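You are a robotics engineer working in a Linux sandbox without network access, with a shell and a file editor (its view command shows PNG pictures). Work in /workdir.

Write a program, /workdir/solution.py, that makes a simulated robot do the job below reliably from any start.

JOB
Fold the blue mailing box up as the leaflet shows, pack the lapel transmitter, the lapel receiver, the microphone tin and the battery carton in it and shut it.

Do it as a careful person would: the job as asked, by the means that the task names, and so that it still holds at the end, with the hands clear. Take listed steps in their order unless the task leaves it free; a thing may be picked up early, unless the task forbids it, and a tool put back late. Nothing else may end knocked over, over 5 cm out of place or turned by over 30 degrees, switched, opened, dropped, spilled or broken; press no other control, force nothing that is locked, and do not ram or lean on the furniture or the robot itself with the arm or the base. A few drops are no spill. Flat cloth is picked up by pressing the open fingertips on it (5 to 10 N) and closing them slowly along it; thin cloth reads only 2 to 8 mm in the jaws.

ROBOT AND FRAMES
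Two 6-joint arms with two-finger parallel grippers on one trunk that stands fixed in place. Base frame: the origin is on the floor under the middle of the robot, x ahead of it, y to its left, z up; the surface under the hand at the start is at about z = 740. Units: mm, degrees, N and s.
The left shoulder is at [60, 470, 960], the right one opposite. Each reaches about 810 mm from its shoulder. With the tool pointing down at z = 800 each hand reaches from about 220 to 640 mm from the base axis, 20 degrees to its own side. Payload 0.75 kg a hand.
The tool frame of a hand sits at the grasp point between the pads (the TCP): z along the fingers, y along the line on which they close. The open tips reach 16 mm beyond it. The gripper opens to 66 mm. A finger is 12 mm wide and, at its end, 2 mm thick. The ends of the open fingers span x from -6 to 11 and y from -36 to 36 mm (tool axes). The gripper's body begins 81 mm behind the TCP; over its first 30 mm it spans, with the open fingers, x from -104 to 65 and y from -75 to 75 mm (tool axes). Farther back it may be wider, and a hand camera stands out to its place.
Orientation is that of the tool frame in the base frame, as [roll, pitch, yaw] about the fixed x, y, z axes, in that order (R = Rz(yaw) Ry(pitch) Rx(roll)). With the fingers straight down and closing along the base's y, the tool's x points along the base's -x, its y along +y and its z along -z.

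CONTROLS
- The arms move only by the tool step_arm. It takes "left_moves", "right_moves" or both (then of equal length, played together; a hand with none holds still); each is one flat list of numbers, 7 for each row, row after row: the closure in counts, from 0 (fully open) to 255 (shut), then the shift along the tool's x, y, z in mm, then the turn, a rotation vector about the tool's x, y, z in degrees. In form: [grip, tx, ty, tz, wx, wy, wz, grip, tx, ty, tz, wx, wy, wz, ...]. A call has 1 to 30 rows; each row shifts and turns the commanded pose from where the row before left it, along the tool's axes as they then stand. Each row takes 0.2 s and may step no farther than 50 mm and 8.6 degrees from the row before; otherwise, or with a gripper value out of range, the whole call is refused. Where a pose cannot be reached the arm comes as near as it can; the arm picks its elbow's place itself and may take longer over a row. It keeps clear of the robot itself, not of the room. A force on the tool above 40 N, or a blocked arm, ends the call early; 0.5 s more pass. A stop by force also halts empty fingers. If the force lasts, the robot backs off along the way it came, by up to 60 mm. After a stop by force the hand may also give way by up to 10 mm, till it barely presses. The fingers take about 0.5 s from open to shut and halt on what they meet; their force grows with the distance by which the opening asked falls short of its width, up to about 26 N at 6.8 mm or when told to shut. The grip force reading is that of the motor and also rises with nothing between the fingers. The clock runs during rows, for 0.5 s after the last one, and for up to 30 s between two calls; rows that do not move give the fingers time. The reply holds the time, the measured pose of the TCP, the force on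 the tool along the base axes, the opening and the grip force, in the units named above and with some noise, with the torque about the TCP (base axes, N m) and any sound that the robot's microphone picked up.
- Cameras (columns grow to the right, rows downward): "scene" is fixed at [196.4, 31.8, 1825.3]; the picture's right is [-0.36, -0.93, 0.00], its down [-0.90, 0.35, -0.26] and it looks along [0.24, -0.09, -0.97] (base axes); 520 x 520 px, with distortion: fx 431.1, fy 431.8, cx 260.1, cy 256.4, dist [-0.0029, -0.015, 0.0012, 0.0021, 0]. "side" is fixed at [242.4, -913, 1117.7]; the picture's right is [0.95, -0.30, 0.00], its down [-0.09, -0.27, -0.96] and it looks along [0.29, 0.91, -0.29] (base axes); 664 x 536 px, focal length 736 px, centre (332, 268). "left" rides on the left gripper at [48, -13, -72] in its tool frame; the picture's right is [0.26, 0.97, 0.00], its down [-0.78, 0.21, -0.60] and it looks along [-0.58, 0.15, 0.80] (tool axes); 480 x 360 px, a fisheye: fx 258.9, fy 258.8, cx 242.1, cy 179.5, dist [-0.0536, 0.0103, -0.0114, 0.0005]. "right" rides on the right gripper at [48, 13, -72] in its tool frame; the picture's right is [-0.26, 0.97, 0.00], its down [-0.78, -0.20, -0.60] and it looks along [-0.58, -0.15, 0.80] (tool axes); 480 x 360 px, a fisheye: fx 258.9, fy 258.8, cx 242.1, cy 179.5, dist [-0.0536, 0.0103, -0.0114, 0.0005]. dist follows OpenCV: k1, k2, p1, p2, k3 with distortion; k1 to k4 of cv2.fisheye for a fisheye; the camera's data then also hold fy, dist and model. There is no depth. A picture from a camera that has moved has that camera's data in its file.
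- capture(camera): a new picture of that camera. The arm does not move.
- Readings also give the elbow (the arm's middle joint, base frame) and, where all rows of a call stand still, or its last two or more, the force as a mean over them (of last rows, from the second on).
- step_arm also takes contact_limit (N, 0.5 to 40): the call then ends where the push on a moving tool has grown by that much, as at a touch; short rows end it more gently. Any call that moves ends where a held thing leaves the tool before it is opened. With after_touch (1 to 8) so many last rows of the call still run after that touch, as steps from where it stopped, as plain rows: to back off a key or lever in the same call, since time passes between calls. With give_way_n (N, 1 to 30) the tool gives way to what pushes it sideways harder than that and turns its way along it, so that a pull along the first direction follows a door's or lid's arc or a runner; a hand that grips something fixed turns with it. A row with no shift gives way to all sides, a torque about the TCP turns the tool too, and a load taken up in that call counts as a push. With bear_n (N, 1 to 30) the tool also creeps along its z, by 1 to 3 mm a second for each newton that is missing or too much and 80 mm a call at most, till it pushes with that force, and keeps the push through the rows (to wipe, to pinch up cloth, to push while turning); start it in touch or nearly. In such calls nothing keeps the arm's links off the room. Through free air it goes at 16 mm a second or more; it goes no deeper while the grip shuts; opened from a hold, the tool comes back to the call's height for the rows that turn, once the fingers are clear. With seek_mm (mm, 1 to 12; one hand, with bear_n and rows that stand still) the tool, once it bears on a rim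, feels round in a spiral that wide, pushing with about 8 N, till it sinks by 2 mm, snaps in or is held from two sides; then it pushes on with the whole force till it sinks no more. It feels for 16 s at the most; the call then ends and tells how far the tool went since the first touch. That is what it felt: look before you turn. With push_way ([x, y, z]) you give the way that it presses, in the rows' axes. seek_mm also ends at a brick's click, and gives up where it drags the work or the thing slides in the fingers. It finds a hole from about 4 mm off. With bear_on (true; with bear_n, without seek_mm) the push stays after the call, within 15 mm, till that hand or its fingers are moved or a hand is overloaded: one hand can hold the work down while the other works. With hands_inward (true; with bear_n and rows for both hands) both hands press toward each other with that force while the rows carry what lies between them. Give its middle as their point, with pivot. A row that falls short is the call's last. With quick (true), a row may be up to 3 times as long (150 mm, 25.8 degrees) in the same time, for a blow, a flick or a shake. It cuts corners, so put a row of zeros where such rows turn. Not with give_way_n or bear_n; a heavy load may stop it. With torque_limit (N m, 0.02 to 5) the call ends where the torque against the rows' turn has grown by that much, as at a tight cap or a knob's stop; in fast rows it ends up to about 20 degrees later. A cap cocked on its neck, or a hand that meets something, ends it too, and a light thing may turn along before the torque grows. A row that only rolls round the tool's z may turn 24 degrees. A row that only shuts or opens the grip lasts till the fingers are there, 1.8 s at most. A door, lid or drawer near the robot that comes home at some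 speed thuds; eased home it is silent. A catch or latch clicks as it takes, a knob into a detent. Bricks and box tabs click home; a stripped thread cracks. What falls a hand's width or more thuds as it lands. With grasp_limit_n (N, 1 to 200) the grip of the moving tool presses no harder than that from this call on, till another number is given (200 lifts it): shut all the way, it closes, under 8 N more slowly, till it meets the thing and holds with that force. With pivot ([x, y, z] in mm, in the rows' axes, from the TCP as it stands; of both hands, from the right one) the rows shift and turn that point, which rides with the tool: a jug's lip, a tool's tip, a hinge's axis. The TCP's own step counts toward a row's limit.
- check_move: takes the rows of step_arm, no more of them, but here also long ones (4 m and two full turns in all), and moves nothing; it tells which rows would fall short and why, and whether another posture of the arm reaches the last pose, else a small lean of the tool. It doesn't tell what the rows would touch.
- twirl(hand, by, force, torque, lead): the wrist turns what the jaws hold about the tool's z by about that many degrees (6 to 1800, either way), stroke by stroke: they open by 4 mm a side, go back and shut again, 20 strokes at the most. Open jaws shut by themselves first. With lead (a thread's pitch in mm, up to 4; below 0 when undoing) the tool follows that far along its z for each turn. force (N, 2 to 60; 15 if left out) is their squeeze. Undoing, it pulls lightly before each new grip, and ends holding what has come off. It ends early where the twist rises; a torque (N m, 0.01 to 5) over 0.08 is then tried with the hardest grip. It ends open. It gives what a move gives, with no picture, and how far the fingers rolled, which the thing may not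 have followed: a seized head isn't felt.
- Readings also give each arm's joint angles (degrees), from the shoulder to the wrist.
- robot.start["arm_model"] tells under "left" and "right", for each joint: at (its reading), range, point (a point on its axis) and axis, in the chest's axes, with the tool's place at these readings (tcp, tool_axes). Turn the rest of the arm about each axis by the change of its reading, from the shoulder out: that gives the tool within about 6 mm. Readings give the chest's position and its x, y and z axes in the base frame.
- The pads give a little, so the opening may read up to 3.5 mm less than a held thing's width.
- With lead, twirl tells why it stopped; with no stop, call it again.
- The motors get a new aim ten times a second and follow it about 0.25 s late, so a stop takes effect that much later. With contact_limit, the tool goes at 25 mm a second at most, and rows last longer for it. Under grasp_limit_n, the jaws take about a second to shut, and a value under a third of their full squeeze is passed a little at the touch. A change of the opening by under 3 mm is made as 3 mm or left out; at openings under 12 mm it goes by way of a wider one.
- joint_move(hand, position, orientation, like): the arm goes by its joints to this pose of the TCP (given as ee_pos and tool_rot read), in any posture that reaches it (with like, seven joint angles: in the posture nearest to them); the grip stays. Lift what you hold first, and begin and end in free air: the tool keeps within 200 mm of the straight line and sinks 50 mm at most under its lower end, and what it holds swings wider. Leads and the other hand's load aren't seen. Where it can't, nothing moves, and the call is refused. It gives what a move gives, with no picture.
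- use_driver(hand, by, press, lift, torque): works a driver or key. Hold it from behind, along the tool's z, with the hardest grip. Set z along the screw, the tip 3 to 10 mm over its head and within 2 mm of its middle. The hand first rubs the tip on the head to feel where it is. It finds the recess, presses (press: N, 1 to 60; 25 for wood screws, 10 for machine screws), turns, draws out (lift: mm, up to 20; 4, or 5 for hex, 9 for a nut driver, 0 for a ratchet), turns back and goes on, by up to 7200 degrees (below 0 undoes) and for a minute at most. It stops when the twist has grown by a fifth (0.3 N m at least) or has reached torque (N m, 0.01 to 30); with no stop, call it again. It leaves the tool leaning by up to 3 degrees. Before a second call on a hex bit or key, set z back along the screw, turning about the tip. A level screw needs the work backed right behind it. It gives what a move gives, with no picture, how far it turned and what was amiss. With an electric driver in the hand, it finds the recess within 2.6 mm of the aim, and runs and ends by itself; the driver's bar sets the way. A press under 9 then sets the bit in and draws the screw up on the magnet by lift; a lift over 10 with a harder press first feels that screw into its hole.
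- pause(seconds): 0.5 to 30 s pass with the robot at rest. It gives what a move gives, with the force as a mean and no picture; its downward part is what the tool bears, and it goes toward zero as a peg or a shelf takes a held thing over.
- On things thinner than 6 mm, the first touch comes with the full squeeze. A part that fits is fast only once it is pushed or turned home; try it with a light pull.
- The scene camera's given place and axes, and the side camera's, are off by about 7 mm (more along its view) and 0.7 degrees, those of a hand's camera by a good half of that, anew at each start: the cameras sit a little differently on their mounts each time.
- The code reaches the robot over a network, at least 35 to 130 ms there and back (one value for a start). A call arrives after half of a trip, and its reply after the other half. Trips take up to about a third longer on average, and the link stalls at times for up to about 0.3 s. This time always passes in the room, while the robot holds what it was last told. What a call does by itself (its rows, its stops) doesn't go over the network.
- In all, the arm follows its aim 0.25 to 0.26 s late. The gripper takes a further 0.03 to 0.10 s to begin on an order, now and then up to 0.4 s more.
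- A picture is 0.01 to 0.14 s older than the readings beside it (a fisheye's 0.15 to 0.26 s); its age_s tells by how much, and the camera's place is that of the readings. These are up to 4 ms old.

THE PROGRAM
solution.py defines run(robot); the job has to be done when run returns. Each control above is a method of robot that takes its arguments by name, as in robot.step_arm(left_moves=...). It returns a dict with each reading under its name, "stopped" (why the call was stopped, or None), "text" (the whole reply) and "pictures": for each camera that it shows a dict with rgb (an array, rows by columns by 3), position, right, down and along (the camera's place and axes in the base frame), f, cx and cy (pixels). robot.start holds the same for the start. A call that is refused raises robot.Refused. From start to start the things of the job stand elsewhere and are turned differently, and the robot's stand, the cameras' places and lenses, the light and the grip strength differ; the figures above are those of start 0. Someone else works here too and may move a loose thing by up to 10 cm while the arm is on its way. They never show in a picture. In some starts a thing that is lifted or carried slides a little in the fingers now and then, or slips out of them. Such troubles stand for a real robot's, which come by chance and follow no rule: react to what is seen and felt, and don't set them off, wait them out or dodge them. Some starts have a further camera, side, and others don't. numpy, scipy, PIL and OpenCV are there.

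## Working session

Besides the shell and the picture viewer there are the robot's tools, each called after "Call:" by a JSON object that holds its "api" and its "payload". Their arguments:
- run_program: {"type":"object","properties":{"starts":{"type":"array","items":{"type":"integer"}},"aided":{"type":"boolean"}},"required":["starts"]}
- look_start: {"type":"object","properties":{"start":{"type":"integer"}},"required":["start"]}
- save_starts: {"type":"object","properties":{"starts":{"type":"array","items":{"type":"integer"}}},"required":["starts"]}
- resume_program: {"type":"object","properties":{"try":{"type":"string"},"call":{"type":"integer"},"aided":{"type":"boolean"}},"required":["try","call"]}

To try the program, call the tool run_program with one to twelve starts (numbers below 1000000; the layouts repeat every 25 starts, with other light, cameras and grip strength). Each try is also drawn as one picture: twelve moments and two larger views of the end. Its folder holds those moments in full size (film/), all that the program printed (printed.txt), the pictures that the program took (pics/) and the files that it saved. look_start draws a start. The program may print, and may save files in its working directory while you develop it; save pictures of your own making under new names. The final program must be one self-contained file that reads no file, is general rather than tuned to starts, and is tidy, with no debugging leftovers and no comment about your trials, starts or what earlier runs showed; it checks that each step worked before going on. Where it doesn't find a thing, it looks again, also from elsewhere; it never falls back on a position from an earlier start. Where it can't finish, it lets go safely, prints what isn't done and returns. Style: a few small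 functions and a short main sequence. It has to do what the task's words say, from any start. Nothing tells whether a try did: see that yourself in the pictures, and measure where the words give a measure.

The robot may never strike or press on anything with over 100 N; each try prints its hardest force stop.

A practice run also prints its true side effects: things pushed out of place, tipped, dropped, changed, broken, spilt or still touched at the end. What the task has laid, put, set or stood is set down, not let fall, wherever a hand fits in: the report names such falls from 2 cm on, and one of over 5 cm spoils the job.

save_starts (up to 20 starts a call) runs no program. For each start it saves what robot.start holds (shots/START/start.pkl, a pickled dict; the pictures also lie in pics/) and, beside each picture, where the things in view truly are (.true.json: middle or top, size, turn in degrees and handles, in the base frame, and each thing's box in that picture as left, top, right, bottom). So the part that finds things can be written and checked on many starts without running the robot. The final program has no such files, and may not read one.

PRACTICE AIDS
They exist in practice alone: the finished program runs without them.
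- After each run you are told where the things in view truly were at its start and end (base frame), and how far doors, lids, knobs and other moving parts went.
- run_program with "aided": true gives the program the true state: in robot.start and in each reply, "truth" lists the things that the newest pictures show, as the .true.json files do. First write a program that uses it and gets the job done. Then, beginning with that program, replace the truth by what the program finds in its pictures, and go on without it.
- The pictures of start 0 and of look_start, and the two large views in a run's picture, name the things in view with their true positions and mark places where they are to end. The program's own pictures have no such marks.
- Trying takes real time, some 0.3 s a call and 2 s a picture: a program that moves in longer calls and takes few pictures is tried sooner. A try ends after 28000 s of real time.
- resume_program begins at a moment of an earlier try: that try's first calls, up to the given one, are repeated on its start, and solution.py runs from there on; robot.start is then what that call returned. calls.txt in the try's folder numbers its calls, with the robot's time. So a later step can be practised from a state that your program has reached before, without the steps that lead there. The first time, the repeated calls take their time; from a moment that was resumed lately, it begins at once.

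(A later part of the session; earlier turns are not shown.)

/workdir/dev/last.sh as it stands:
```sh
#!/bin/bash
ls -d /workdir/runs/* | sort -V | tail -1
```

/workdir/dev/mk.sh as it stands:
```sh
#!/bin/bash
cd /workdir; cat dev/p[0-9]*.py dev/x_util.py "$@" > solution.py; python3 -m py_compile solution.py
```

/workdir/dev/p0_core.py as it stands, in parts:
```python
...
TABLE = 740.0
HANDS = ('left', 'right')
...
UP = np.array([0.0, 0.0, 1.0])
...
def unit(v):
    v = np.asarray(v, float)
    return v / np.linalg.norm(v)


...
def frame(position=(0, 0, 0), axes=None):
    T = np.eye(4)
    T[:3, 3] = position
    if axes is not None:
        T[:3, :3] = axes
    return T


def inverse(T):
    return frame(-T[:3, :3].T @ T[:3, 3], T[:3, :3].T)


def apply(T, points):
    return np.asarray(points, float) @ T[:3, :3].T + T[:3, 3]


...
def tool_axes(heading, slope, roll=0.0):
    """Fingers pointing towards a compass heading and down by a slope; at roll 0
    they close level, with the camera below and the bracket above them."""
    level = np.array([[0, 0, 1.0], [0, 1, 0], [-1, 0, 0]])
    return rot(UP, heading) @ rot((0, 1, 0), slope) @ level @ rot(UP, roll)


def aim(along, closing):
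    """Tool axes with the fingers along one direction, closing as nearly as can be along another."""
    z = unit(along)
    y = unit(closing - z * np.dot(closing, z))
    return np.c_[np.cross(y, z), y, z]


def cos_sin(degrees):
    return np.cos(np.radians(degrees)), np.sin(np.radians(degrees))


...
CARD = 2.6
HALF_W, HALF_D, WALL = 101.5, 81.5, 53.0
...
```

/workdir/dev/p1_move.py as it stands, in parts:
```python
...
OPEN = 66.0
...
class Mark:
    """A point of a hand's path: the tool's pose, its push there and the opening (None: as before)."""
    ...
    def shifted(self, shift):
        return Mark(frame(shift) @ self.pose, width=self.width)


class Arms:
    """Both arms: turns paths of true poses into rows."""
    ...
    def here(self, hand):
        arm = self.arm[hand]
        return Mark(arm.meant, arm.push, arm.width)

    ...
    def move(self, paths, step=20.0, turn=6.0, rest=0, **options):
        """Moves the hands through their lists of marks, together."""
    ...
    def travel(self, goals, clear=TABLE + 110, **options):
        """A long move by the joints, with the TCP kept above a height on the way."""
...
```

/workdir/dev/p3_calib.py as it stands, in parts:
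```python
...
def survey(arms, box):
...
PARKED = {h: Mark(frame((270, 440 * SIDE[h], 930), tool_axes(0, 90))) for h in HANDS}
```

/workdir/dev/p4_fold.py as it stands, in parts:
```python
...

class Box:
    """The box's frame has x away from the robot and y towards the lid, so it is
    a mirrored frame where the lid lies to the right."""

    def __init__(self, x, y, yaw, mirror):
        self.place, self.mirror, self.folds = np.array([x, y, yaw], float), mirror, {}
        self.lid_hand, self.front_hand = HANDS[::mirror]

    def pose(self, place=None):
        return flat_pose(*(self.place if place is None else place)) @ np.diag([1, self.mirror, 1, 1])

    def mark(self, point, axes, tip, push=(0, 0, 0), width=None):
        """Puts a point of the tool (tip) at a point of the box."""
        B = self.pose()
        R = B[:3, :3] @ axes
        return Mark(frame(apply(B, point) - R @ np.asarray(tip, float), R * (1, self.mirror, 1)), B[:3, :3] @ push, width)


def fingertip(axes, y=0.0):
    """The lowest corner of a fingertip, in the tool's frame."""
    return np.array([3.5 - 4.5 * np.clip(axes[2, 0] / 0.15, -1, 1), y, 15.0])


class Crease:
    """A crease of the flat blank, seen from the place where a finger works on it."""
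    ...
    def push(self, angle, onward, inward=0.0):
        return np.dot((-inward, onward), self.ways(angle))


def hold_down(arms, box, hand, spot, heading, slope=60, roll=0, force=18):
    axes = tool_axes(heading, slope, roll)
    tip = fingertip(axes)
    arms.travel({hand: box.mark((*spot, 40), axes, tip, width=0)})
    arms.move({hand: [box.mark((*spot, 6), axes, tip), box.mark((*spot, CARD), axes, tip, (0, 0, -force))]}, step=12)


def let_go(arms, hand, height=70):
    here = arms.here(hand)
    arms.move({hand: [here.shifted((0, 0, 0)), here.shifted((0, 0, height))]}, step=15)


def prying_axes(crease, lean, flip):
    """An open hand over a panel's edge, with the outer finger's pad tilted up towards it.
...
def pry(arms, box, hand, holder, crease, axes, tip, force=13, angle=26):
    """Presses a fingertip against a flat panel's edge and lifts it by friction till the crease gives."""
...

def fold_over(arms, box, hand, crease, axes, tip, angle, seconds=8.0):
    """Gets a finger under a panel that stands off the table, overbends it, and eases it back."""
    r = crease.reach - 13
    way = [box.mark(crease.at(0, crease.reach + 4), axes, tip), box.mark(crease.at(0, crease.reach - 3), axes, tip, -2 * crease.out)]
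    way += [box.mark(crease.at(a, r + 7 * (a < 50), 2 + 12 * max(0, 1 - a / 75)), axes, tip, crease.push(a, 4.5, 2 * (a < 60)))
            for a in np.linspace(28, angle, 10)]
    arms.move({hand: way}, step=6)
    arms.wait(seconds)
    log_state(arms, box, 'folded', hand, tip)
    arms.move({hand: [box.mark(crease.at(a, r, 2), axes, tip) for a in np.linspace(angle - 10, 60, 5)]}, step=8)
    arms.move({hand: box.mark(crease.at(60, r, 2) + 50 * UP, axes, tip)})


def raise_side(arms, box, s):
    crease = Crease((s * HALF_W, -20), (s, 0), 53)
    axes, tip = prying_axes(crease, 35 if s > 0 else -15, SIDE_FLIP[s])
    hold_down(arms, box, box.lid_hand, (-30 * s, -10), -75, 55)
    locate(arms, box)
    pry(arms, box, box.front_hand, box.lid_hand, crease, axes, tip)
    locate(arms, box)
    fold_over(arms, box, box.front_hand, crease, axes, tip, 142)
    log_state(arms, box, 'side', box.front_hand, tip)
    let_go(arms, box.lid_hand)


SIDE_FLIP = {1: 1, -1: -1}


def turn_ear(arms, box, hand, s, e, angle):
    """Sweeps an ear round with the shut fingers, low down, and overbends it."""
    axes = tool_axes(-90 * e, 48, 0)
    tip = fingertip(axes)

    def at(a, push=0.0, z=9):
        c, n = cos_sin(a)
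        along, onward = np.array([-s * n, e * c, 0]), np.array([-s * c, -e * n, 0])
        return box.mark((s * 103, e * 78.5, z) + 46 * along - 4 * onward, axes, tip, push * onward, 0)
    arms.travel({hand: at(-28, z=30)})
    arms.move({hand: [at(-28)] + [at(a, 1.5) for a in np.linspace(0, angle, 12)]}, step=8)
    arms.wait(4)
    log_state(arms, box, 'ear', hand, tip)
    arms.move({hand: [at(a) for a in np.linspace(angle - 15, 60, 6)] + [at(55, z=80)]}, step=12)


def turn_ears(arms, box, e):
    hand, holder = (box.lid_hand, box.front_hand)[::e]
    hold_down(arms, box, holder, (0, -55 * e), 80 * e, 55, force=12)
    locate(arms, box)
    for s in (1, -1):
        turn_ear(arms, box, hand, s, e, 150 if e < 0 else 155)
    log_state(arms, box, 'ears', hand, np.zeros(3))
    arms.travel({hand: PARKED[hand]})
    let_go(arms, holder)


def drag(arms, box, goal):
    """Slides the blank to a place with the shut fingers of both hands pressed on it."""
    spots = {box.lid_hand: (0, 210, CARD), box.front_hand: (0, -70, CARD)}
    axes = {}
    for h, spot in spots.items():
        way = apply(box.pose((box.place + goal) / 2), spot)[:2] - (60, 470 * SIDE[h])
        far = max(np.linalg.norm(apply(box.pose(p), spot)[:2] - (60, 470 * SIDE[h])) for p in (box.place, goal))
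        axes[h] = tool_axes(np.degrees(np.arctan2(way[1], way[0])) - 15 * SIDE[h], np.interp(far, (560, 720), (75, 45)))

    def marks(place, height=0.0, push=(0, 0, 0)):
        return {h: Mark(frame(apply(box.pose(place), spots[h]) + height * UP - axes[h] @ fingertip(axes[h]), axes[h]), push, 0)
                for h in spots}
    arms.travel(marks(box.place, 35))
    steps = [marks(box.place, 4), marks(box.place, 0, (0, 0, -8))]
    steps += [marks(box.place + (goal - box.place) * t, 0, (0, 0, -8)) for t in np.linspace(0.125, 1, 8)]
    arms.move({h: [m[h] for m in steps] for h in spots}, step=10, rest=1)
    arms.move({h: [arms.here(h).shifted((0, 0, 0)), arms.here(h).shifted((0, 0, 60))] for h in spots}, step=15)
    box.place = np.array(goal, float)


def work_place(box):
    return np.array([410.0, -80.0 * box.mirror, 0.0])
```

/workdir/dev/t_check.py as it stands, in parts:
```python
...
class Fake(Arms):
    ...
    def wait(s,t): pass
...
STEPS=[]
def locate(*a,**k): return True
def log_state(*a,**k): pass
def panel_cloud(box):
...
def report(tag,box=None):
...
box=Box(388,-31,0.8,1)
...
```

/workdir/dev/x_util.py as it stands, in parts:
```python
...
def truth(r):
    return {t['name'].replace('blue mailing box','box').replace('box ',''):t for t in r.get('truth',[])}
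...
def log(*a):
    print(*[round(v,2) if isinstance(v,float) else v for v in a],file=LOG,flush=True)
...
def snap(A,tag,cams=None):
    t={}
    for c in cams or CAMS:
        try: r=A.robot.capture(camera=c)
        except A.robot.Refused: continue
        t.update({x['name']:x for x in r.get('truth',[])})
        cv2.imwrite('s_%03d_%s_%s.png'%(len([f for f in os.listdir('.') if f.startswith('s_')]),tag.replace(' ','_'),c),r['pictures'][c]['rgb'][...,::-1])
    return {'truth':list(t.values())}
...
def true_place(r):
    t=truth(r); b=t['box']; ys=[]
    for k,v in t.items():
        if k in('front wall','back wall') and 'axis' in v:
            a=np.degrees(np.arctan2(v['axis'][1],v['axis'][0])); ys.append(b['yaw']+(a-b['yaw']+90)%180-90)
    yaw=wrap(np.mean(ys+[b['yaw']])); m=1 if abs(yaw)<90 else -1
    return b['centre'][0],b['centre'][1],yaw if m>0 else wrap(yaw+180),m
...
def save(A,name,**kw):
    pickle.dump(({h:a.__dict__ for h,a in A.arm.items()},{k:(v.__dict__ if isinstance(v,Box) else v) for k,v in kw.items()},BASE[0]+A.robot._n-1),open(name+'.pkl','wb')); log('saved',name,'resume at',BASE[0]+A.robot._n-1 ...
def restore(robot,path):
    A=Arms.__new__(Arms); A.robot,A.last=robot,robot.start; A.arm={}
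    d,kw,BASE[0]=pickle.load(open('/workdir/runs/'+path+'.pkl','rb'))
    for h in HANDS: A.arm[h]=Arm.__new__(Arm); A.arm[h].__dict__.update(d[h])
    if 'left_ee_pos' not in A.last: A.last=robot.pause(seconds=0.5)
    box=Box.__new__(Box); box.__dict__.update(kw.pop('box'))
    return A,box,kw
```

View /workdir/start0/pics/000_scene.png

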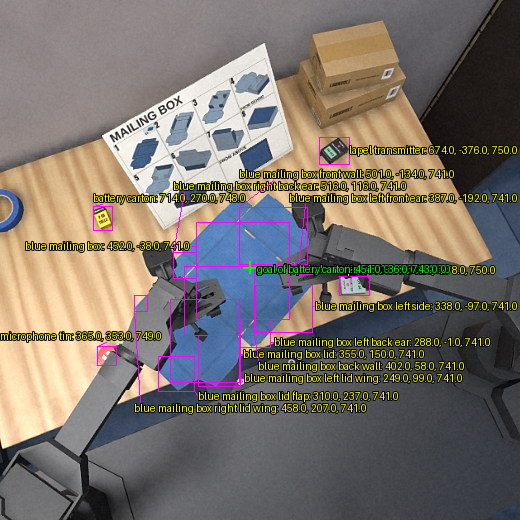

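View /workdir/start0/pics/000_side.png

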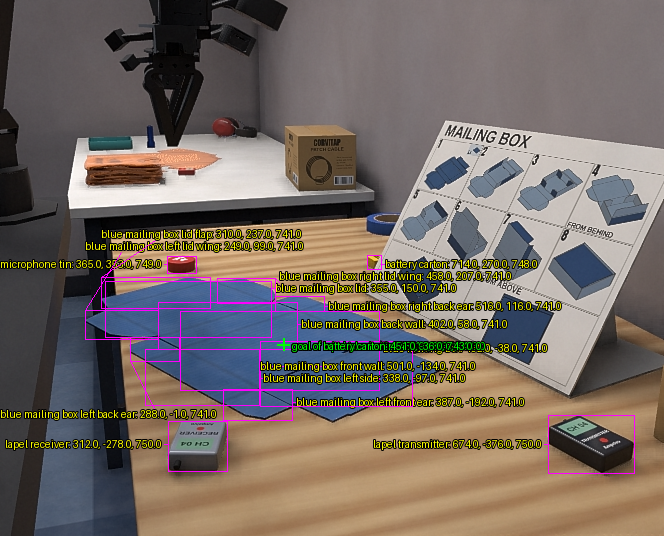

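```bash
cd /workdir; ls runs; ls dev/old; ls shots/10 shots/10/pics; cat shots/10/pics/*scene.true.json | head -150
```

```text
003_start0
004_start10
004_start2
005_start10
006_start10
007_start10
008_start10
009_start10
010_start10
010_start7
011_start10
012_start10
013_start10
014_start10
015_start10
016_start10
017_start10
018_start10
019_start10
020_start10
021_start10
022_start10
023_start10
024_start10
025_start10
e1.py
e2.py
e3.py
e4.py
e5.py
e6.py
p0_core.py
p1_move.py
p2_see.py
p3_calib.py
x_util.py
shots/10:
pics
start.pkl

shots/10/pics:
000_left.json
000_left.png
000_left.true.json
000_right.json
000_right.png
000_right.true.json
000_scene.json
000_scene.png
000_scene.true.json
000_side.json
000_side.png
000_side.true.json
{"time_s": 0.0, "things": [{"name": "blue mailing box", "centre": [388.0, -31.0, 741.0], "size": [203.0, 163.0, 3.0], "yaw": 1.0, "tilt": 0, "foot_top_z": [740.0, 743.0], "box": [231, 240, 317, 339]}, {"name": "lapel transmitter", "centre": [514.0, -312.0, 750.0], "size": [46.0, 75.0, 20.0], "yaw": -90.0, "tilt": 0, "foot_top_z": [740.0, 760.0], "box": [377, 203, 403, 236]}, {"name": "blue mailing box inside", "top": [388.0, -30.0, 743.0], "size": [176.0, 126.0], "yaw": 1.0}, {"name": "lapel receiver", "centre": [383.0, -343.0, 750.0], "size": [46.0, 71.0, 20.0], "yaw": -22.0, "tilt": 0, "foot_top_z": [740.0, 760.0]}, {"name": "microphone tin", "centre": [565.0, 422.0, 749.0], "size": [49.0, 49.0, 19.0], "yaw": -160.0, "tilt": 0, "foot_top_z": [740.0, 759.0], "box": [52, 222, 75, 245]}, {"name": "battery carton", "centre": [548.0, 304.0, 748.0], "size": [31.0, 54.0, 17.0], "yaw": 34.0, "tilt": 0, "foot_top_z": [740.0, 757.0], "box": [102, 222, 131, 248]}, {"name": "blue mailing box front wall", "centre": [389.0, -140.0, 741.0], "moves": "turns",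 "axis": [-1.0, -0.01, 0.0], "pivot": [389.0, -113.0, 741.0], "now": -0.0, "shut_open": [90.0, 0.0], "box": [303, 238, 341, 330]}, {"name": "blue mailing box left lid wing", "centre": [268.0, 182.0, 741.0], "handles": [[251.0, 194.0, 741.0]], "moves": "turns", "axis": [-0.01, 1.0, 0.0], "pivot": [288.0, 179.0, 741.0], "now": 0.0, "shut_open": [90.0, 0.0], "box": [150, 340, 214, 368]}, {"name": "blue mailing box lid", "centre": [385.0, 180.0, 741.0], "moves": "turns", "axis": [1.0, 0.01, 0.0], "pivot": [386.0, 103.0, 741.0], "now": 0.0, "shut_open": [90.0, 0.0], "box": [139, 253, 217, 349]}, {"name": "blue mailing box back wall", "centre": [387.0, 77.0, 741.0], "moves": "turns", "axis": [1.0, 0.01, 0.0], "pivot": [387.0, 50.0, 741.0], "now": -0.0, "shut_open": [90.0, 0.0], "box": [207, 249, 242, 342]}, {"name": "blue mailing box wall top", "centre": [390.0, -170.0, 741.0], "moves": "turns", "axis": [-1.0, -0.01, 0.0], "pivot": [390.0, -166.0, 741.0], "now": -0.0, "shut_open": [90.0, 0.0], "box": [332, 274, 344, 325]}, {"name": "blue mailing box left back ear", "centre": [259.0, 74.0, 741.0], "handles": [[269.0, 97.0, 741.0]], "moves": "turns", "axis": [1.0, 0.01, 0.0], "pivot": [258.0, 45.0, 741.0], "now": 0.0, "shut_open": [90.0, 0.0], "box": [216, 339, 246, 364]}, {"name": "blue mailing box left front ear", "centre": [261.0, -141.0, 741.0], "handles": [[272.0, -163.0, 741.0]], "moves": "turns", "axis": [-1.0, -0.01, 0.0], "pivot": [260.0, -111.0, 741.0], "now": -0.0, "shut_open": [90.0, 0.0], "box": [316, 327, 346, 353]}, {"name": "blue mailing box inner wall", "centre": [390.0, -199.0, 741.0], "handles": [[390.0, -217.0, 741.0]], "moves": "turns", "axis": [-1.0, -0.01, 0.0], "pivot": [390.0, -173.0, 741.0], "now": -0.0, "shut_open": [90.0, 0.0], "box": [336, 270, 367,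 324]}, {"name": "blue mailing box left side", "centre": [260.0, -33.0, 741.0], "moves": "turns", "axis": [-0.01, 1.0, 0.0], "pivot": [286.0, -33.0, 741.0], "now": 0.0, "shut_open": [90.0, 0.0], "box": [243, 329, 320, 363]}, {"name": "blue mailing box lid flap", "centre": [384.0, 278.0, 741.0], "handles": [[384.0, 293.0, 741.0]], "moves": "turns", "axis": [1.0, 0.01, 0.0], "pivot": [384.0, 256.0, 741.0], "now": 0.0, "shut_open": [90.0, 0.0], "box": [120, 265, 146, 347]}]}
```

```bash
cd /workdir; ls pics; ls runs/025_start10 | head -50; cat dev/old/e6.py | head -80; python3 -c "
import cv2
im=cv2.imread('shots/10/pics/000_side.png'); print(im.shape)
cv2.imwrite('/tmp/m.png',cv2.resize(im[90:420,340:664],None,fx=3,fy=3,interpolation=cv2.INTER_CUBIC))"
```

```text
calls.txt
film
film.png
log.txt
pics
printed.txt
s_000_go_scene.png
s_001_fold_138_scene.png
s_002_held_8_scene.png
s_003_back_scene.png
s_004_unfold_45_scene.png
s_005_back_scene.png
s_006_unfold_45_scene.png
s_007_held_15_scene.png
s_008_back_scene.png
s_009_unfold_0_scene.png
s_010_back_scene.png
s_011_unfold_0_scene.png
s_012_held_20_scene.png
s_013_back_scene.png
s_014_fold_138_scene.png
s_015_back_scene.png
s_016_fold_138_scene.png
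s_017_held_8_scene.png
s_018_back_scene.png
solution.py
def run(robot):
    A,_=restore(robot,'/workdir/runs/024_start10/half.pkl'); B=exact_box(snap(A,'go',('scene',))); H=24
    a,b=np.radians(5),np.radians(40)
    n=np.array([-np.cos(a),0,np.sin(a)]); z=np.cos(b)*np.array([-np.sin(a),0,-np.cos(a)])+np.sin(b)*np.array([0,1,0])
    R=aim(z,n); side=-1
    def st(): log('    tip',apply(inverse(B)@A.pose('right'),(-1 if R[2,0]>0 else 8,side*A.width('right')/2,15)),'F',A.force('right'),'hold',A.force('left'))
    P=lambda x,z:corner_at(B,(x,-30,z),R,0,0)
    def arc(t0,t1,side):
        return [P(101.5+40*np.cos(u)+3*side*np.sin(u),1.3+40*np.sin(u)-3*side*np.cos(u)) for u in np.radians(np.linspace(t0,t1,8))]
    def fold(t,hold=0):
        A.move({'right':[P(160,75),P(160,20)]+arc(40,t,1)},pushes={'right':(0,0,0)},step=8)
        A.move({},pushes={'right':(-3,0,-4)},rest=2); snap(A,'fold %d'%t,('scene',))
        if hold: robot.pause(seconds=hold); snap(A,'held %d'%hold,('scene',))
        A.move({'right':arc(t,60,1)+[P(140,25),P(150,75)]},pushes={'right':(0,0,0)},step=8,rest=1); snap(A,'back',('scene',))
    def unfold(t,hold=0):
        A.move({'right':[P(85,75),P(85,38)]+arc(100,t,-1)},pushes={'right':(0,0,0)},step=8)
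        A.move({},pushes={'right':(0,0,-4)},rest=2); snap(A,'unfold %d'%t,('scene',))
        if hold: robot.pause(seconds=hold); snap(A,'held %d'%hold,('scene',))
        A.move({'right':arc(t,100,-1)+[P(85,75)]},pushes={'right':(0,0,0)},step=8,rest=1); snap(A,'back',('scene',))
    fold(138,8); unfold(45); unfold(45,15); unfold(0); unfold(0,20); fold(138,0); fold(138,8)
(536, 664, 3)
```

View /tmp/m.png

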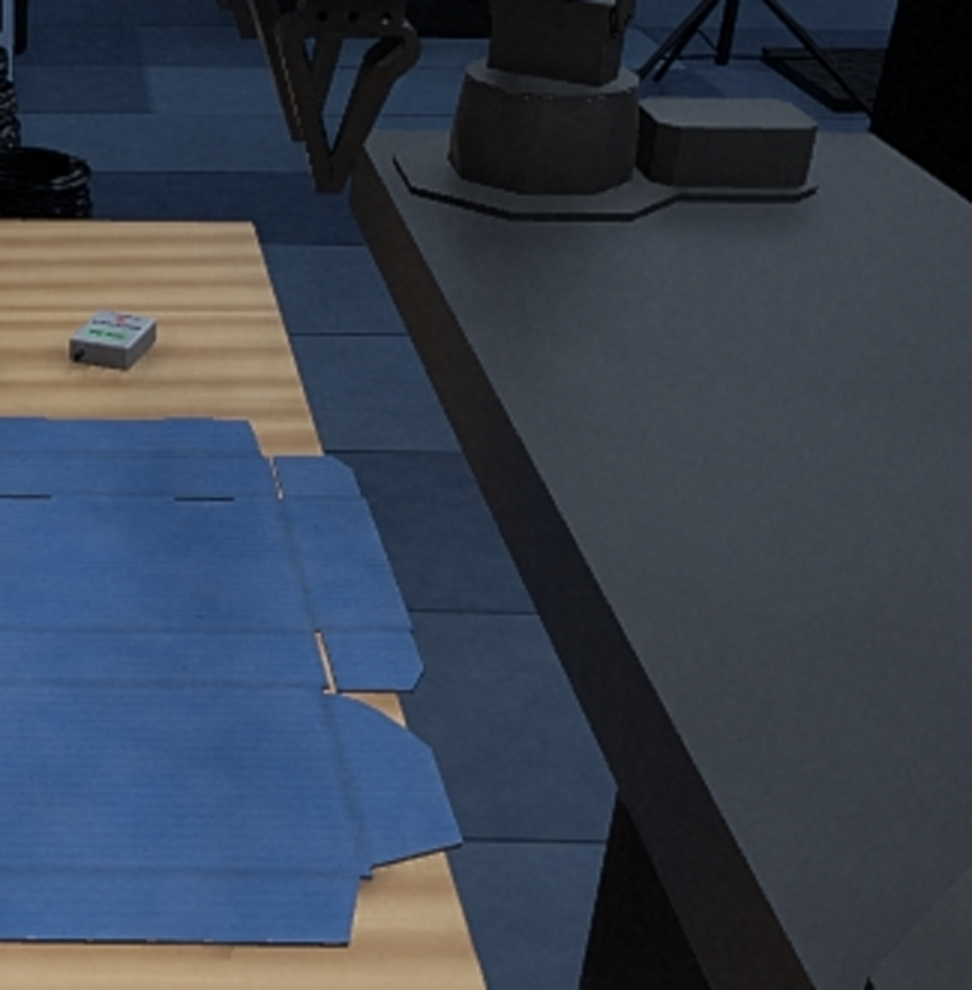

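```bash
cd /workdir; python3 - <<'E'
import re
s=open('dev/p4_fold.py').read()
a=s.index('def raise_side'); b=s.index('def turn_ear(')
s=s[:a]+'''def park(arms, *hands):
    arms.travel({h: PARKED[h] for h in hands})


def raise_sides(arms, box):
    hand, holder = box.front_hand, box.lid_hand
    for s in (1, -1):
        crease = Crease((s * HALF_W, -25), (s, 0), 53)
        axes, tip = prying_axes(crease, 45 if s > 0 else -20, SIDE_FLIP[s])
        hold_down(arms, box, holder, (-35 * s, -20), -65, 50)
        locate(arms, box)
        pry(arms, box, hand, holder, crease, axes, tip)
        locate(arms, box)
        fold_over(arms, box, hand, crease, axes, tip, 142)
        park(arms, hand)
        let_go(arms, holder)
        log_state(arms, box, 'side', hand, tip)


SIDE_FLIP = {1: 1, -1: 1}


'''+s[b:]
s=s.replace("    box.place = np.array(goal, float)\n","    box.place = np.array(goal, float)\n    park(arms, *HANDS)\n")
s=s.replace("    arms.travel({hand: PARKED[hand]})\n    let_go(arms, holder)","    park(arms, hand)\n    let_go(arms, holder)\n    park(arms, holder)")
open('dev/p4_fold.py','w').write(s)
s=open('dev/t_check.py').read()
s=s.replace("def log_state(*a,**k): pass","def log_state(A,box,tag,*a,**k):\n    if tag in TAGS: report(tag,box)\nTAGS=[]")
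open('dev/t_check.py','w').write(s)
E
cat > dev/c1.py <<'E'
TAGS+=['side']
drag(A,box,work_place(box)); report('drag',box)
raise_sides(A,box); box.folds.update({'side+':82,'side-':82}); park(A,*HANDS); STEPS.clear()
turn_ears(A,box,-1); box.folds.update({'front ear+':88,'front ear-':88}); report('front ears',box)
turn_ears(A,box,1); box.folds.update({'back ear+':88,'back ear-':88}); report('back ears',box)
E
python3 dev/t_check.py dev/c1.py
```

```text
drag: rows 58 hands (115, 16)
   left  spare 156 q2max  37 q4    0..  11 q5   24..  64 q6  -27..   8 jump   4 | body z  63 plate 126 leaflet 173 card  61
   right spare 150 q2max  37 q4    0..  10 q5   29..  64 q6  -28..   8 jump   4 | body z  63 plate 130 leaflet 172 card  61
side: rows 135 hands (36, 95)
   left  spare  83 q2max  53 q4    0..  12 q5   14..  64 q6  -16..   8 jump   4 | body z  26 plate  99 leaflet 203 card  25
   right spare  39 q2max  64 q4    0..  60 q5   55..  71 q6    8.. 101 jump   5 | body z   0 plate 161 leaflet  17 card  11
side: rows 124 hands (5, 74)
   left  spare  45 q2max  61 q4    7..  17 q5   23..  32 q6  -24.. -10 jump   2 | body z  26 plate 122 leaflet 147 card  25
   right spare 210 q2max  28 q4  -21..   7 q5    7..  64 q6  -50..   8 jump   5 | body z  54 plate   7 leaflet 237 card  53
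front ears: rows 192 hands (55, 71)
   left  spare  99 q2max  49 q4    0..  40 q5   26..  64 q6  -63..   8 jump   4 | body z  34 plate 151 leaflet 159 card  33
   right spare 106 q2max  49 q4    0.. 104 q5   32..  64 q6 -158..   8 jump  12 | body z  30 plate  35 leaflet  44 card  28
back ears: rows 191 hands (55, 71)
   left  spare  34 q2max  64 q4    0.. 102 q5   23..  64 q6 -133..   8 jump  12 | body z  30 plate  35 leaflet  44 card  28
   right spare 205 q2max  35 q4    0..  70 q5   26..  64 q6 -109..   8 jump   6 | body z  34 plate 151 leaflet 159 card  30
```

```bash
cd /workdir; python3 - <<'E'
s=open('dev/p4_fold.py').read()
a=s.index('def fold_over'); b=s.index('def turn_ear(')
s=s[:a]+'''def fold_over(arms, box, hand, crease, axes, tip, angle, seconds=8.0):
    """Gets a finger under a panel that stands off the table, overbends it, and eases it back."""
    r = crease.reach - 13

    def at(a, radius, behind=2.0, push=(0, 0, 0)):
        width = np.interp(a, (75, 140), (OPEN, 30))
        return box.mark(crease.at(a, radius, behind), axes, tip * (1, width / OPEN, 1), push, width)
    way = [at(0, crease.reach + 4, 0), at(0, crease.reach - 3, 0, -2 * crease.out)]
    way += [at(a, r + 7 * (a < 50), 2 + 12 * max(0, 1 - a / 75), crease.push(a, 4.5, 2 * (a < 60))) for a in np.linspace(28, angle, 10)]
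    arms.move({hand: way}, step=6)
    arms.wait(seconds)
    log_state(arms, box, 'folded', hand, tip * (1, 30 / OPEN, 1))
    arms.move({hand: [at(a, r) for a in np.linspace(angle - 10, 65, 5)] + [at(65, r).shifted(50 * UP)]}, step=8)


def park(arms, *hands):
    arms.travel({h: PARKED[h] for h in hands})


def slide(arms, box, holder, shift):
    """Slides the box along under the hand that holds it down."""
    held, shift = arms.here(holder), np.r_[shift, 0.0]
    moved = frame(shift) @ held.pose
    arms.move({holder: [Mark(held.pose, -8 * UP + 2 * unit(shift)), Mark(moved, -8 * UP + 2 * unit(shift)), Mark(moved, held.push)]}, step=10)
    box.place[:2] += shift[:2]


def raise_side(arms, box, s):
    hand, holder = box.front_hand, box.lid_hand
    y, lean, heading = (-35, 35, -65) if s > 0 else (0, -25, -85)
    crease = Crease((s * HALF_W, y), (s, 0), 53)
    axes, tip = prying_axes(crease, lean, 1)
    hold_down(arms, box, holder, (-35 * s, y), heading, 52)
    if s < 0:
        slide(arms, box, holder, (35, 0))
    locate(arms, box)
    pry(arms, box, hand, holder, crease, axes, tip)
    locate(arms, box)
    fold_over(arms, box, hand, crease, axes, tip, 142)
    park(arms, hand)
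    let_go(arms, holder)
    log_state(arms, box, 'side', hand, tip)


'''+s[b:]
s=s.replace("np.array([410.0, -80.0 * box.mirror, 0.0])","np.array([390.0, -80.0 * box.mirror, 0.0])")
open('dev/p4_fold.py','w').write(s)
E
cat > dev/c1.py <<'E'
TAGS+=['side']
drag(A,box,work_place(box)); report('drag',box)
raise_side(A,box,1); box.folds.update({'side+':82});raise_side(A,box,-1); box.folds.update({'side+':82,'side-':82}); park(A,*HANDS); STEPS.clear()
turn_ears(A,box,-1); box.folds.update({'front ear+':88,'front ear-':88}); report('front ears',box)
turn_ears(A,box,1); box.folds.update({'back ear+':88,'back ear-':88}); report('back ears',box)
E
python3 dev/t_check.py dev/c1.py
```

```text
drag: rows 57 hands (114, 16)
   left  spare 170 q2max  35 q4    0..  11 q5   24..  64 q6  -29..   8 jump   4 | body z  63 plate 126 leaflet 189 card  61
   right spare 150 q2max  37 q4    0..  10 q5   27..  64 q6  -27..   8 jump   4 | body z  63 plate 130 leaflet 188 card  61
side: rows 136 hands (29, 92)
   left  spare  74 q2max  54 q4    0..   4 q5   18..  64 q6   -5..   8 jump   4 | body z  30 plate  80 leaflet 219 card  28
   right spare  45 q2max  60 q4    0..  46 q5   56..  73 q6    8.. 107 jump   6 | body z  23 plate 161 leaflet  38 card  36
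side: rows 132 hands (28, 82)
   left  spare  28 q2max  65 q4    2..  37 q5   28..  47 q6  -61..  -4 jump   6 | body z  30 plate 107 leaflet 111 card  19
   right spare 205 q2max  30 q4    0..  22 q5    3..  64 q6  -64..   8 jump   5 | body z  47 plate  22 leaflet 233 card  46
front ears: rows 191 hands (55, 71)
   left  spare  89 q2max  51 q4    0..  39 q5   28..  64 q6  -63..   8 jump   4 | body z  34 plate 161 leaflet 147 card  33
   right spare  92 q2max  52 q4    0.. 100 q5   32..  64 q6 -155..   8 jump  11 | body z  30 plate  50 leaflet  32 card  28
back ears: rows 191 hands (55, 71)
   left  spare  23 q2max  67 q4    0..  98 q5   24..  64 q6 -129..   8 jump  11 | body z  30 plate  50 leaflet  32 card  28
   right spare 193 q2max  37 q4    0..  66 q5   27..  64 q6 -105..   8 jump   6 | body z  34 plate 161 leaflet 147 card  30
```

```bash
cd /workdir; python3 - <<'E'
s=open('dev/p4_fold.py').read()
a=s.index('def turn_ear('); b=s.index('def drag(')
s=s[:a]+'''def turn_ear(arms, box, hand, s, e, angle):
    """Sweeps an ear round with the shut fingers, low down, and overbends it."""
    def at(a, push=0.0, z=9):
        c, n = cos_sin(a)
        axes = tool_axes(-e * (90 - np.interp(a, (30, 150), (10, 33 * s))), 50)
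        along, onward = np.array([-s * n, e * c, 0]), np.array([-s * c, -e * n, 0])
        return box.mark((s * 103, e * 78.5, z) + 46 * along - 3 * onward, axes, fingertip(axes), push * onward, 0)
    arms.travel({hand: at(-30, z=30)})
    arms.move({hand: [at(-30)] + [at(a, 1.5) for a in np.linspace(0, angle, 12)]}, step=8)
    arms.wait(4)
    log_state(arms, box, 'ear', hand, fingertip(tool_axes(0, 50)))
    arms.move({hand: [at(a) for a in np.linspace(angle - 15, 65, 6)] + [at(60, z=80)]}, step=12)
    box.folds[('front', 'back')[e > 0] + ' ear' + SIGN[s]] = 90


def turn_ears(arms, box, e):
    hand, holder = (box.lid_hand, box.front_hand)[::e]
    hold_down(arms, box, holder, (0, -50 * e), 75 * e, 55, force=14)
    locate(arms, box)
    for s in (1, -1):
        turn_ear(arms, box, hand, s, e, 150 if e < 0 else 155)
    park(arms, hand)
    let_go(arms, holder)
    park(arms, holder)
    log_state(arms, box, 'ears', hand, np.zeros(3))


'''+s[b:]
s=s.replace("(0, -25, -85)","(25, -10, -85)").replace("    log_state(arms, box, 'side', hand, tip)","    box.folds['side' + SIGN[s]] = 82\n    log_state(arms, box, 'side', hand, tip)")
s=s.replace("class Box:","SIGN = {1: '+', -1: '-'}\n\n\nclass Box:")
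open('dev/p4_fold.py','w').write(s)
E
cat > dev/c1.py <<'E'
TAGS+=['side','ear']
drag(A,box,work_place(box)); report('drag',box)
raise_side(A,box,1); raise_side(A,box,-1);  park(A,*HANDS); STEPS.clear()
turn_ears(A,box,-1)
turn_ears(A,box,1)
E
python3 dev/t_check.py dev/c1.py
cat > dev/e1.py <<'E'
def run(robot):
    A=Arms(robot); park(A,*HANDS)
    box=Box(*true_place(snap(A,'start',('scene',))))
    survey(A,box.pose()); save(A,'calibrated',box=box)
    drag(A,box,work_place(box)); log_state(A,box,'dragged','left',np.zeros(3)); locate(A,box); save(A,'dragged',box=box)
    raise_side(A,box,1); save(A,'far',box=box)
    raise_side(A,box,-1); park(A,*HANDS); save(A,'near',box=box)
    turn_ears(A,box,-1); turn_ears(A,box,1); save(A,'ears',box=box)
E
dev/mk.sh dev/e1.py
```

```text
drag: rows 57 hands (114, 16)
   left  spare 170 q2max  35 q4    0..  11 q5   24..  64 q6  -29..   8 jump   4 | body z  63 plate 126 leaflet 189 card  61
   right spare 150 q2max  37 q4    0..  10 q5   27..  64 q6  -27..   8 jump   4 | body z  63 plate 130 leaflet 188 card  61
side: rows 136 hands (29, 92)
   left  spare  74 q2max  54 q4    0..   4 q5   18..  64 q6   -5..   8 jump   4 | body z  30 plate  80 leaflet 219 card  28
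   right spare  45 q2max  60 q4    0..  46 q5   56..  73 q6    8.. 107 jump   6 | body z  23 plate 161 leaflet  38 card  19
side: rows 132 hands (17, 86)
   left  spare  46 q2max  60 q4    2..  42 q5   28..  43 q6  -68..  -4 jump   7 | body z  30 plate 107 leaflet 111 card  21
   right spare 144 q2max  36 q4  -19..   0 q5   28..  64 q6  -25..   8 jump   4 | body z  66 plate  22 leaflet 242 card  26
ear: rows 72 hands (49, 69)
   left  spare  91 q2max  51 q4    0..  35 q5   25..  64 q6  -54..   8 jump   4 | body z  34 plate 161 leaflet 152 card  32
   right spare 112 q2max  48 q4    0..  81 q5   15..  64 q6 -112..   8 jump   6 | body z  33 plate 161 leaflet  45 card  31
ear: rows 51 hands (49, 0)
   left  spare  92 q2max  51 q4   35..  35 q5   25..  25 q6  -54.. -54 jump   0 | body z  34 plate 161 leaflet 152 card  32
   right spare 171 q2max  40 q4   53.. 116 q5   17..  53 q6 -158.. -95 jump  15 | body z  33 plate  36 leaflet 106 card  31
ear: rows 128 hands (49, 125)
   left  spare  44 q2max  61 q4    0..  52 q5   19..  64 q6  -82..   8 jump   5 | body z  33 plate 161 leaflet  45 card  29
   right spare 181 q2max  39 q4    0..  78 q5   23..  64 q6 -135..   8 jump   7 | body z  33 plate 118 leaflet 152 card  24
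ear: rows 56 hands (49, 0)
   left  spare  66 q2max  56 q4   22.. 111 q5   15..  56 q6 -131.. -30 jump  17 | body z  33 plate  36 leaflet 106 card  29
   right spare 199 q2max  36 q4   70..  70 q5   23..  23 q6 -103..-103 jump   0 | body z  34 plate 161 leaflet 152 card  24
```

Call:
{"api": "run_program", "payload": {"starts": [10], "aided": true}}

```text
start 10: the program ran to its end; ended at 273 s after 115 calls; force stops 0; side effects: none; picture: runs/026_start10/film.png
truly, at the start (base frame, mm): blue mailing box middle [388.0, -31.0, 741.0], turned 1.0 degrees; lapel transmitter middle [514.0, -312.0, 750.0], turned -90.0 degrees; blue mailing box inside top [388.0, -30.0, 743.0], turned 1.0 degrees; lapel receiver middle [383.0, -343.0, 750.0], turned -22.0 degrees; microphone tin middle [565.0, 422.0, 749.0], turned -160.0 degrees; battery carton middle [548.0, 304.0, 748.0], turned 34.0 degrees; blue mailing box front wall middle [389.0, -140.0, 741.0], turned to -0.0 degrees (shut 90.0, open 0.0); blue mailing box left lid wing middle [268.0, 182.0, 741.0], turned to 0.0 degrees (shut 90.0, open 0.0); blue mailing box lid middle [385.0, 180.0, 741.0], turned to 0.0 degrees (shut 90.0, open 0.0); blue mailing box back wall middle [387.0, 77.0, 741.0], turned to -0.0 degrees (shut 90.0, open 0.0); blue mailing box wall top middle [390.0, -170.0, 741.0], turned to -0.0 degrees (shut 90.0, open 0.0); blue mailing box left back ear middle [259.0, 74.0, 741.0], turned to 0.0 degrees (shut 90.0, open 0.0); blue mailing box left front ear middle [261.0, -141.0, 741.0], turned to -0.0 degrees (shut 90.0, open 0.0); blue mailing box inner wall middle [390.0, -199.0, 741.0], turned to -0.0 degrees (shut 90.0, open 0.0); blue mailing box left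 side middle [260.0, -33.0, 741.0], turned to 0.0 degrees (shut 90.0, open 0.0); blue mailing box lid flap middle [384.0, 278.0, 741.0], turned to 0.0 degrees (shut 90.0, open 0.0)
truly, at the end (base frame, mm): blue mailing box middle [427.0, -83.0, 742.0], turned -1.0 degrees; lapel transmitter middle [514.0, -312.0, 750.0], turned -90.0 degrees; blue mailing box inside top [427.0, -81.0, 743.0], turned -1.0 degrees; lapel receiver middle [383.0, -343.0, 750.0], turned -22.0 degrees; microphone tin middle [565.0, 422.0, 749.0], turned -160.0 degrees; battery carton middle [548.0, 304.0, 748.0], turned 34.0 degrees; blue mailing box inner wall middle [423.0, -251.0, 742.0], turned to 0.4 degrees (shut 90.0, open 0.0); blue mailing box left front ear middle [297.0, -188.0, 742.0], turned to 0.0 degrees (shut 90.0, open 0.0); blue mailing box wall top middle [424.0, -221.0, 742.0], turned to 1.2 degrees (shut 90.0, open 0.0); blue mailing box lid flap middle [433.0, 227.0, 742.0], turned to 0.1 degrees (shut 90.0, open 0.0); blue mailing box front wall middle [425.0, -191.0, 742.0], turned to 0.0 degrees (shut 90.0, open 0.0); blue mailing box left lid wing middle [314.0, 134.0, 742.0], turned to 0.2 degrees (shut 90.0, open 0.0); blue mailing box right front ear middle [504.0, -163.0, 774.0], turned to 90.7 degrees (shut 90.0, open 0.0); blue mailing box lid middle [431.0, 128.0, 741.0], turned to 0.0 degrees (shut 90.0, open 0.0); blue mailing box left side middle [299.0, -80.0, 742.0], turned to 0.1 degrees (shut 90.0, open 0.0)
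truly, parts that move: blue mailing box front wall turns from 90 (shut) to 0 (open) degrees: -0 at the start, -0 to 0.2 on the way, 0 at the end; blue mailing box left lid wing turns from 90 (shut) to 0 (open) degrees: 0 at the start, 0 to 0.3 on the way, 0.2 at the end; blue mailing box lid turns from 90 (shut) to 0 (open) degrees: 0 at the start, -0.3 to 0.1 on the way, 0 at the end; blue mailing box back wall turns from 90 (shut) to 0 (open) degrees: -0 at the start, -0.1 to 0.2 on the way, -0 at the end; blue mailing box wall top turns from 90 (shut) to 0 (open) degrees: -0 at the start, -0 to 1.3 on the way, 1.2 at the end; blue mailing box left back ear turns from 90 (shut) to 0 (open) degrees: 0 at the start, 0 to 1.2 on the way, 1.1 at the end; blue mailing box left front ear turns from 90 (shut) to 0 (open) degrees: -0 at the start, -0 to -0 on the way, 0 at the end; blue mailing box inner wall turns from 90 (shut) to 0 (open) degrees: -0 at the start, -0 to 0.5 on the way, 0.4 at the end
```

```bash
cd /workdir; R=$(dev/last.sh); echo $R; cat $R/log.txt
```

```text
/workdir/runs/026_start10
calib left (np.float64(0.23131553190518897), 527) [  0.2  -0.    0.    0.   -3.4   2.7 -10.8   3.5  -1.    1.5   0.6   4.9   0.1   0.2   0.1]
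calib right (np.float64(0.16594988013783724), 520) [-0.3 -0.2  0.3  0.9  1.1 -4.9  5.7  1.   0.2  1.9 -0.2 -0.7 -0.3 -0.  -0.1]
saved calibrated resume at 28
# dragged tip [-119.5  521.3  189.4] err [ 0.5  1.3 -0.6] w 0.0 | [395.0, -70.0] -1.0 
saved dragged resume at 35
# at edge tip [155.6 -33.3   2.9] err [1.1 1.7 2.9] w 65.9 | [396.0, -71.0] -1.0 
# pried tip [150.9 -36.1  24.1] err [ 1.4 -1.1  0.5] w 65.9 | [396.0, -73.0] -2.0 Rside=24
# released tip [162.  -34.9   6.5] err [-0.5  0.1  0.5] w 65.9 | [396.0, -73.0] -2.0 Rside=8
# folded tip [ 73.3 -35.4  29.6] err [ 2.1 -0.4  2.1] w 30.2 | [396.0, -73.0] -2.0 RBear=-10 RFear=-10 Rside=140
# side tip [-114.5 -339.4  173.9] err [-0.1 -1.6 -1.1] w 65.9 | [396.0, -73.0] -2.0 Rside=82
saved far resume at 56
# at edge tip [-153.4   23.7    2. ] err [ 1.1 -1.3  2. ] w 65.9 | [419.0, -83.0] -1.0 Rside=82
# pried tip [-123.7   18.4   29.8] err [25.9 -6.6  6.2] w 65.9 | [419.0, -83.0] -1.0 Rside=82
# released tip [-161.4   23.7    7. ] err [ 1.1 -1.3  1. ] w 65.9 | [419.0, -83.0] -1.0 Rside=82
# folded tip [-66.1  21.4  24.1] err [ 5.1 -3.6 -3.4] w 30.2 | [420.0, -83.0] -1.0 Rside=82
# side tip [-150.2 -327.8  172.9] err [ 0.6 -0.9 -2.1] w 65.9 | [424.0, -84.0] -1.0 Rside=82
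saved near resume at 79
# ear tip [ 77.5 -38.   11.8] err [0.1 2.2 2.8] w 0.0 | [424.0, -85.0] -1.0 RFear=157 Rside=78
# ear tip [-80.6 -38.9   8.3] err [-3.2  1.2 -0.7] w 0.0 | [424.0, -85.0] -1.0 RFear=91 Rside=78
# ears tip [-146.3 -360.5  187.1] err [ 0.9 -1.6 -2.9] w 0.0 | [424.0, -86.0] -1.0 RFear=91
# ear tip [81.3 37.6 13.4] err [ 0.5 -0.4  4.4] w 0.0 | [425.0, -85.0] -1.0 RBear=161 RFear=91 Rside=77
# ear tip [-87.4  36.2   8.4] err [-6.6 -1.8 -0.6] w 0.0 | [425.0, -84.0] -1.0 RBear=93 RFear=91 Rside=77
# ears tip [-167.   524.1  189.3] err [-1.9  2.2 -0.7] w 0.0 | [427.0, -83.0] -1.0 RFear=91
saved ears resume at 115
```

```bash
cd /workdir; R=$(dev/last.sh); ls $R | grep s_ | tr '\n' ' '; cat dev/mont.py; python3 dev/mont.py 2 0.8 $R/s_01[0-9]*side.png; sed -n 56,72p $R/calls.txt | cut -c1-220
```

```text
s_000_start_scene.png s_001_dragged_scene.png s_002_locate_scene.png s_003_locate_side.png s_004_locate_scene.png s_005_locate_side.png s_006_at_edge_scene.png s_007_pried_scene.png s_008_released_scene.png s_009_locate_scene.png s_010_locate_side.png s_011_folded_scene.png s_012_side_scene.png s_013_locate_scene.png s_014_locate_side.png s_015_at_edge_scene.png s_016_pried_scene.png s_017_released_scene.png s_018_locate_scene.png s_019_locate_side.png s_020_folded_scene.png s_021_side_scene.png s_022_locate_scene.png s_023_locate_side.png s_024_ear_scene.png s_025_ear_scene.png s_026_ears_scene.png s_027_locate_scene.png s_028_locate_side.png s_029_ear_scene.png s_030_ear_scene.png s_031_ears_scene.png import sys
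from PIL import Image, ImageDraw
def mont(files,out,cols=2,scale=1.0):
    ims=[Image.open(f).convert('RGB') for f in files]
    ims=[i.resize((int(i.width*scale),int(i.height*scale)),Image.LANCZOS) for i in ims]
    w=max(i.width for i in ims);h=max(i.height for i in ims)
    M=Image.new('RGB',(w*cols,h*((len(ims)+cols-1)//cols)))
    for k,i in enumerate(ims):
        ImageDraw.Draw(i).text((2,2),files[k].split('/')[-1],fill=(255,255,0)); M.paste(i,((k%cols)*w,(k//cols)*h))
    M.save(out)
if __name__=="__main__":
    import os
    if os.path.exists("/tmp/m.png"): os.remove("/tmp/m.png")
    mont(sys.argv[3:],'/tmp/m.png',int(sys.argv[1]),float(sys.argv[2]))
56 120.8 s capture
57 123.5 s step_arm
58 125.3 s step_arm
59 127.5 s step_arm
60 127.5 s capture
61 127.6 s capture
62 132.1 s step_arm
63 133.5 s step_arm
64 134.8 s step_arm
65 134.9 s capture
66 137.3 s step_arm
67 137.3 s capture
68 138.9 s step_arm
69 139.0 s capture
70 139.1 s capture
71 139.2 s capture
72 144.8 s step_arm
```

View /tmp/m.png

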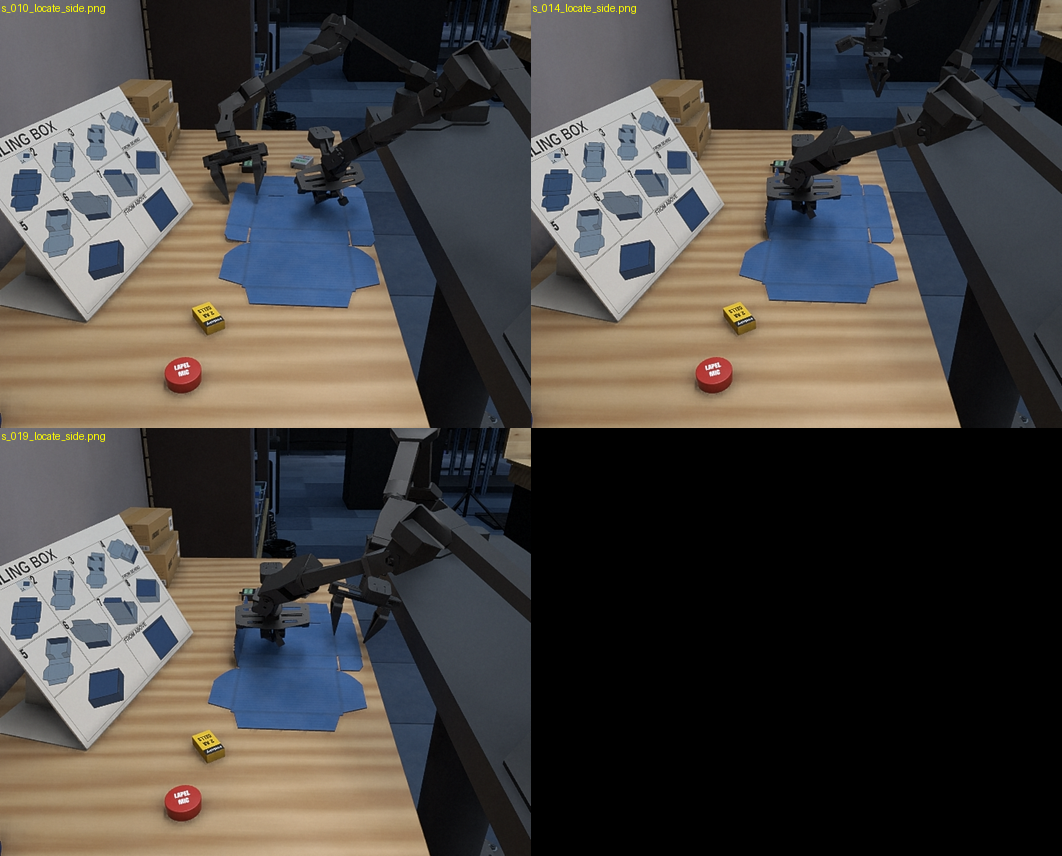

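```bash
cd /workdir; cat > dev/e2.py <<'E'
def axes_for(crease,under,lean,flip=1):
    (c, s), (cl, sl) = cos_sin(under), cos_sin(lean)
    along = cl * (-s * crease.out - c * UP) + sl * np.cross(UP, crease.out)
    axes = aim(along, flip * (c * crease.out - s * UP))
    return axes, fingertip(axes, flip * OPEN / 2)
def trial(A,box,crease,under,lean,force,hand='right',holder='left'):
    axes,tip=axes_for(crease,under,lean); log('== under',under,'lean',lean,'force',force)
    locate(A,box)
    out, edge = crease.out, crease.at(0, crease.reach, CARD / 2)
    held, against = A.here(holder), box.pose()[:3, :3] @ out * force * 0.6
    def st(tag):
        T=inverse(box.pose())@A.pose(hand); t=truth(snap(A,tag))
        log('  ',tag,'tip',apply(T,tip),'under %.1f'%np.degrees(np.arcsin(-T[2,1])),'F',A.force(hand),'side',t.get('left side',{}).get('now'))
    A.travel({hand: box.mark(edge + 9 * out + 25 * UP, axes, tip, width=OPEN)},clear=TABLE+20)
    A.move({hand: [box.mark(edge + 9 * out + 3 * UP, axes, tip), box.mark(edge + 8 * out, axes, tip, -3 * UP)]}, step=8,rest=2); st('down')
    A.move({hand: box.mark(edge, axes, tip, -force * out - 3 * UP), holder: Mark(held.pose, held.push + against)}, step=3, rest=2); st('edge')
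    for a in (1,3,6,9,12):
        A.move({hand: box.mark(crease.at(a, crease.reach, 1), axes, tip, -force * out + crease.push(a, 2.0))}, step=4,rest=1); st('a%d'%a)
    A.move({hand: box.mark(edge + 8 * out + 25 * UP, axes, tip), holder: held}, step=5)
def run(robot):
    A,box,_=restore(robot,'026_start10/far')
    crease=Crease((-HALF_W,25),(-1,0),53)
    hold_down(A,box,'left',(35,25),-85,52); slide(A,box,'left',(35,0))
    for under,lean,force in ((15,-10,13),(15,-10,18),(22,-10,13),(15,-25,13),(8,-10,13),(15,0,13)):
        trial(A,box,crease,under,lean,force)
E
dev/mk.sh dev/e2.py
```

```text
(no output)
```

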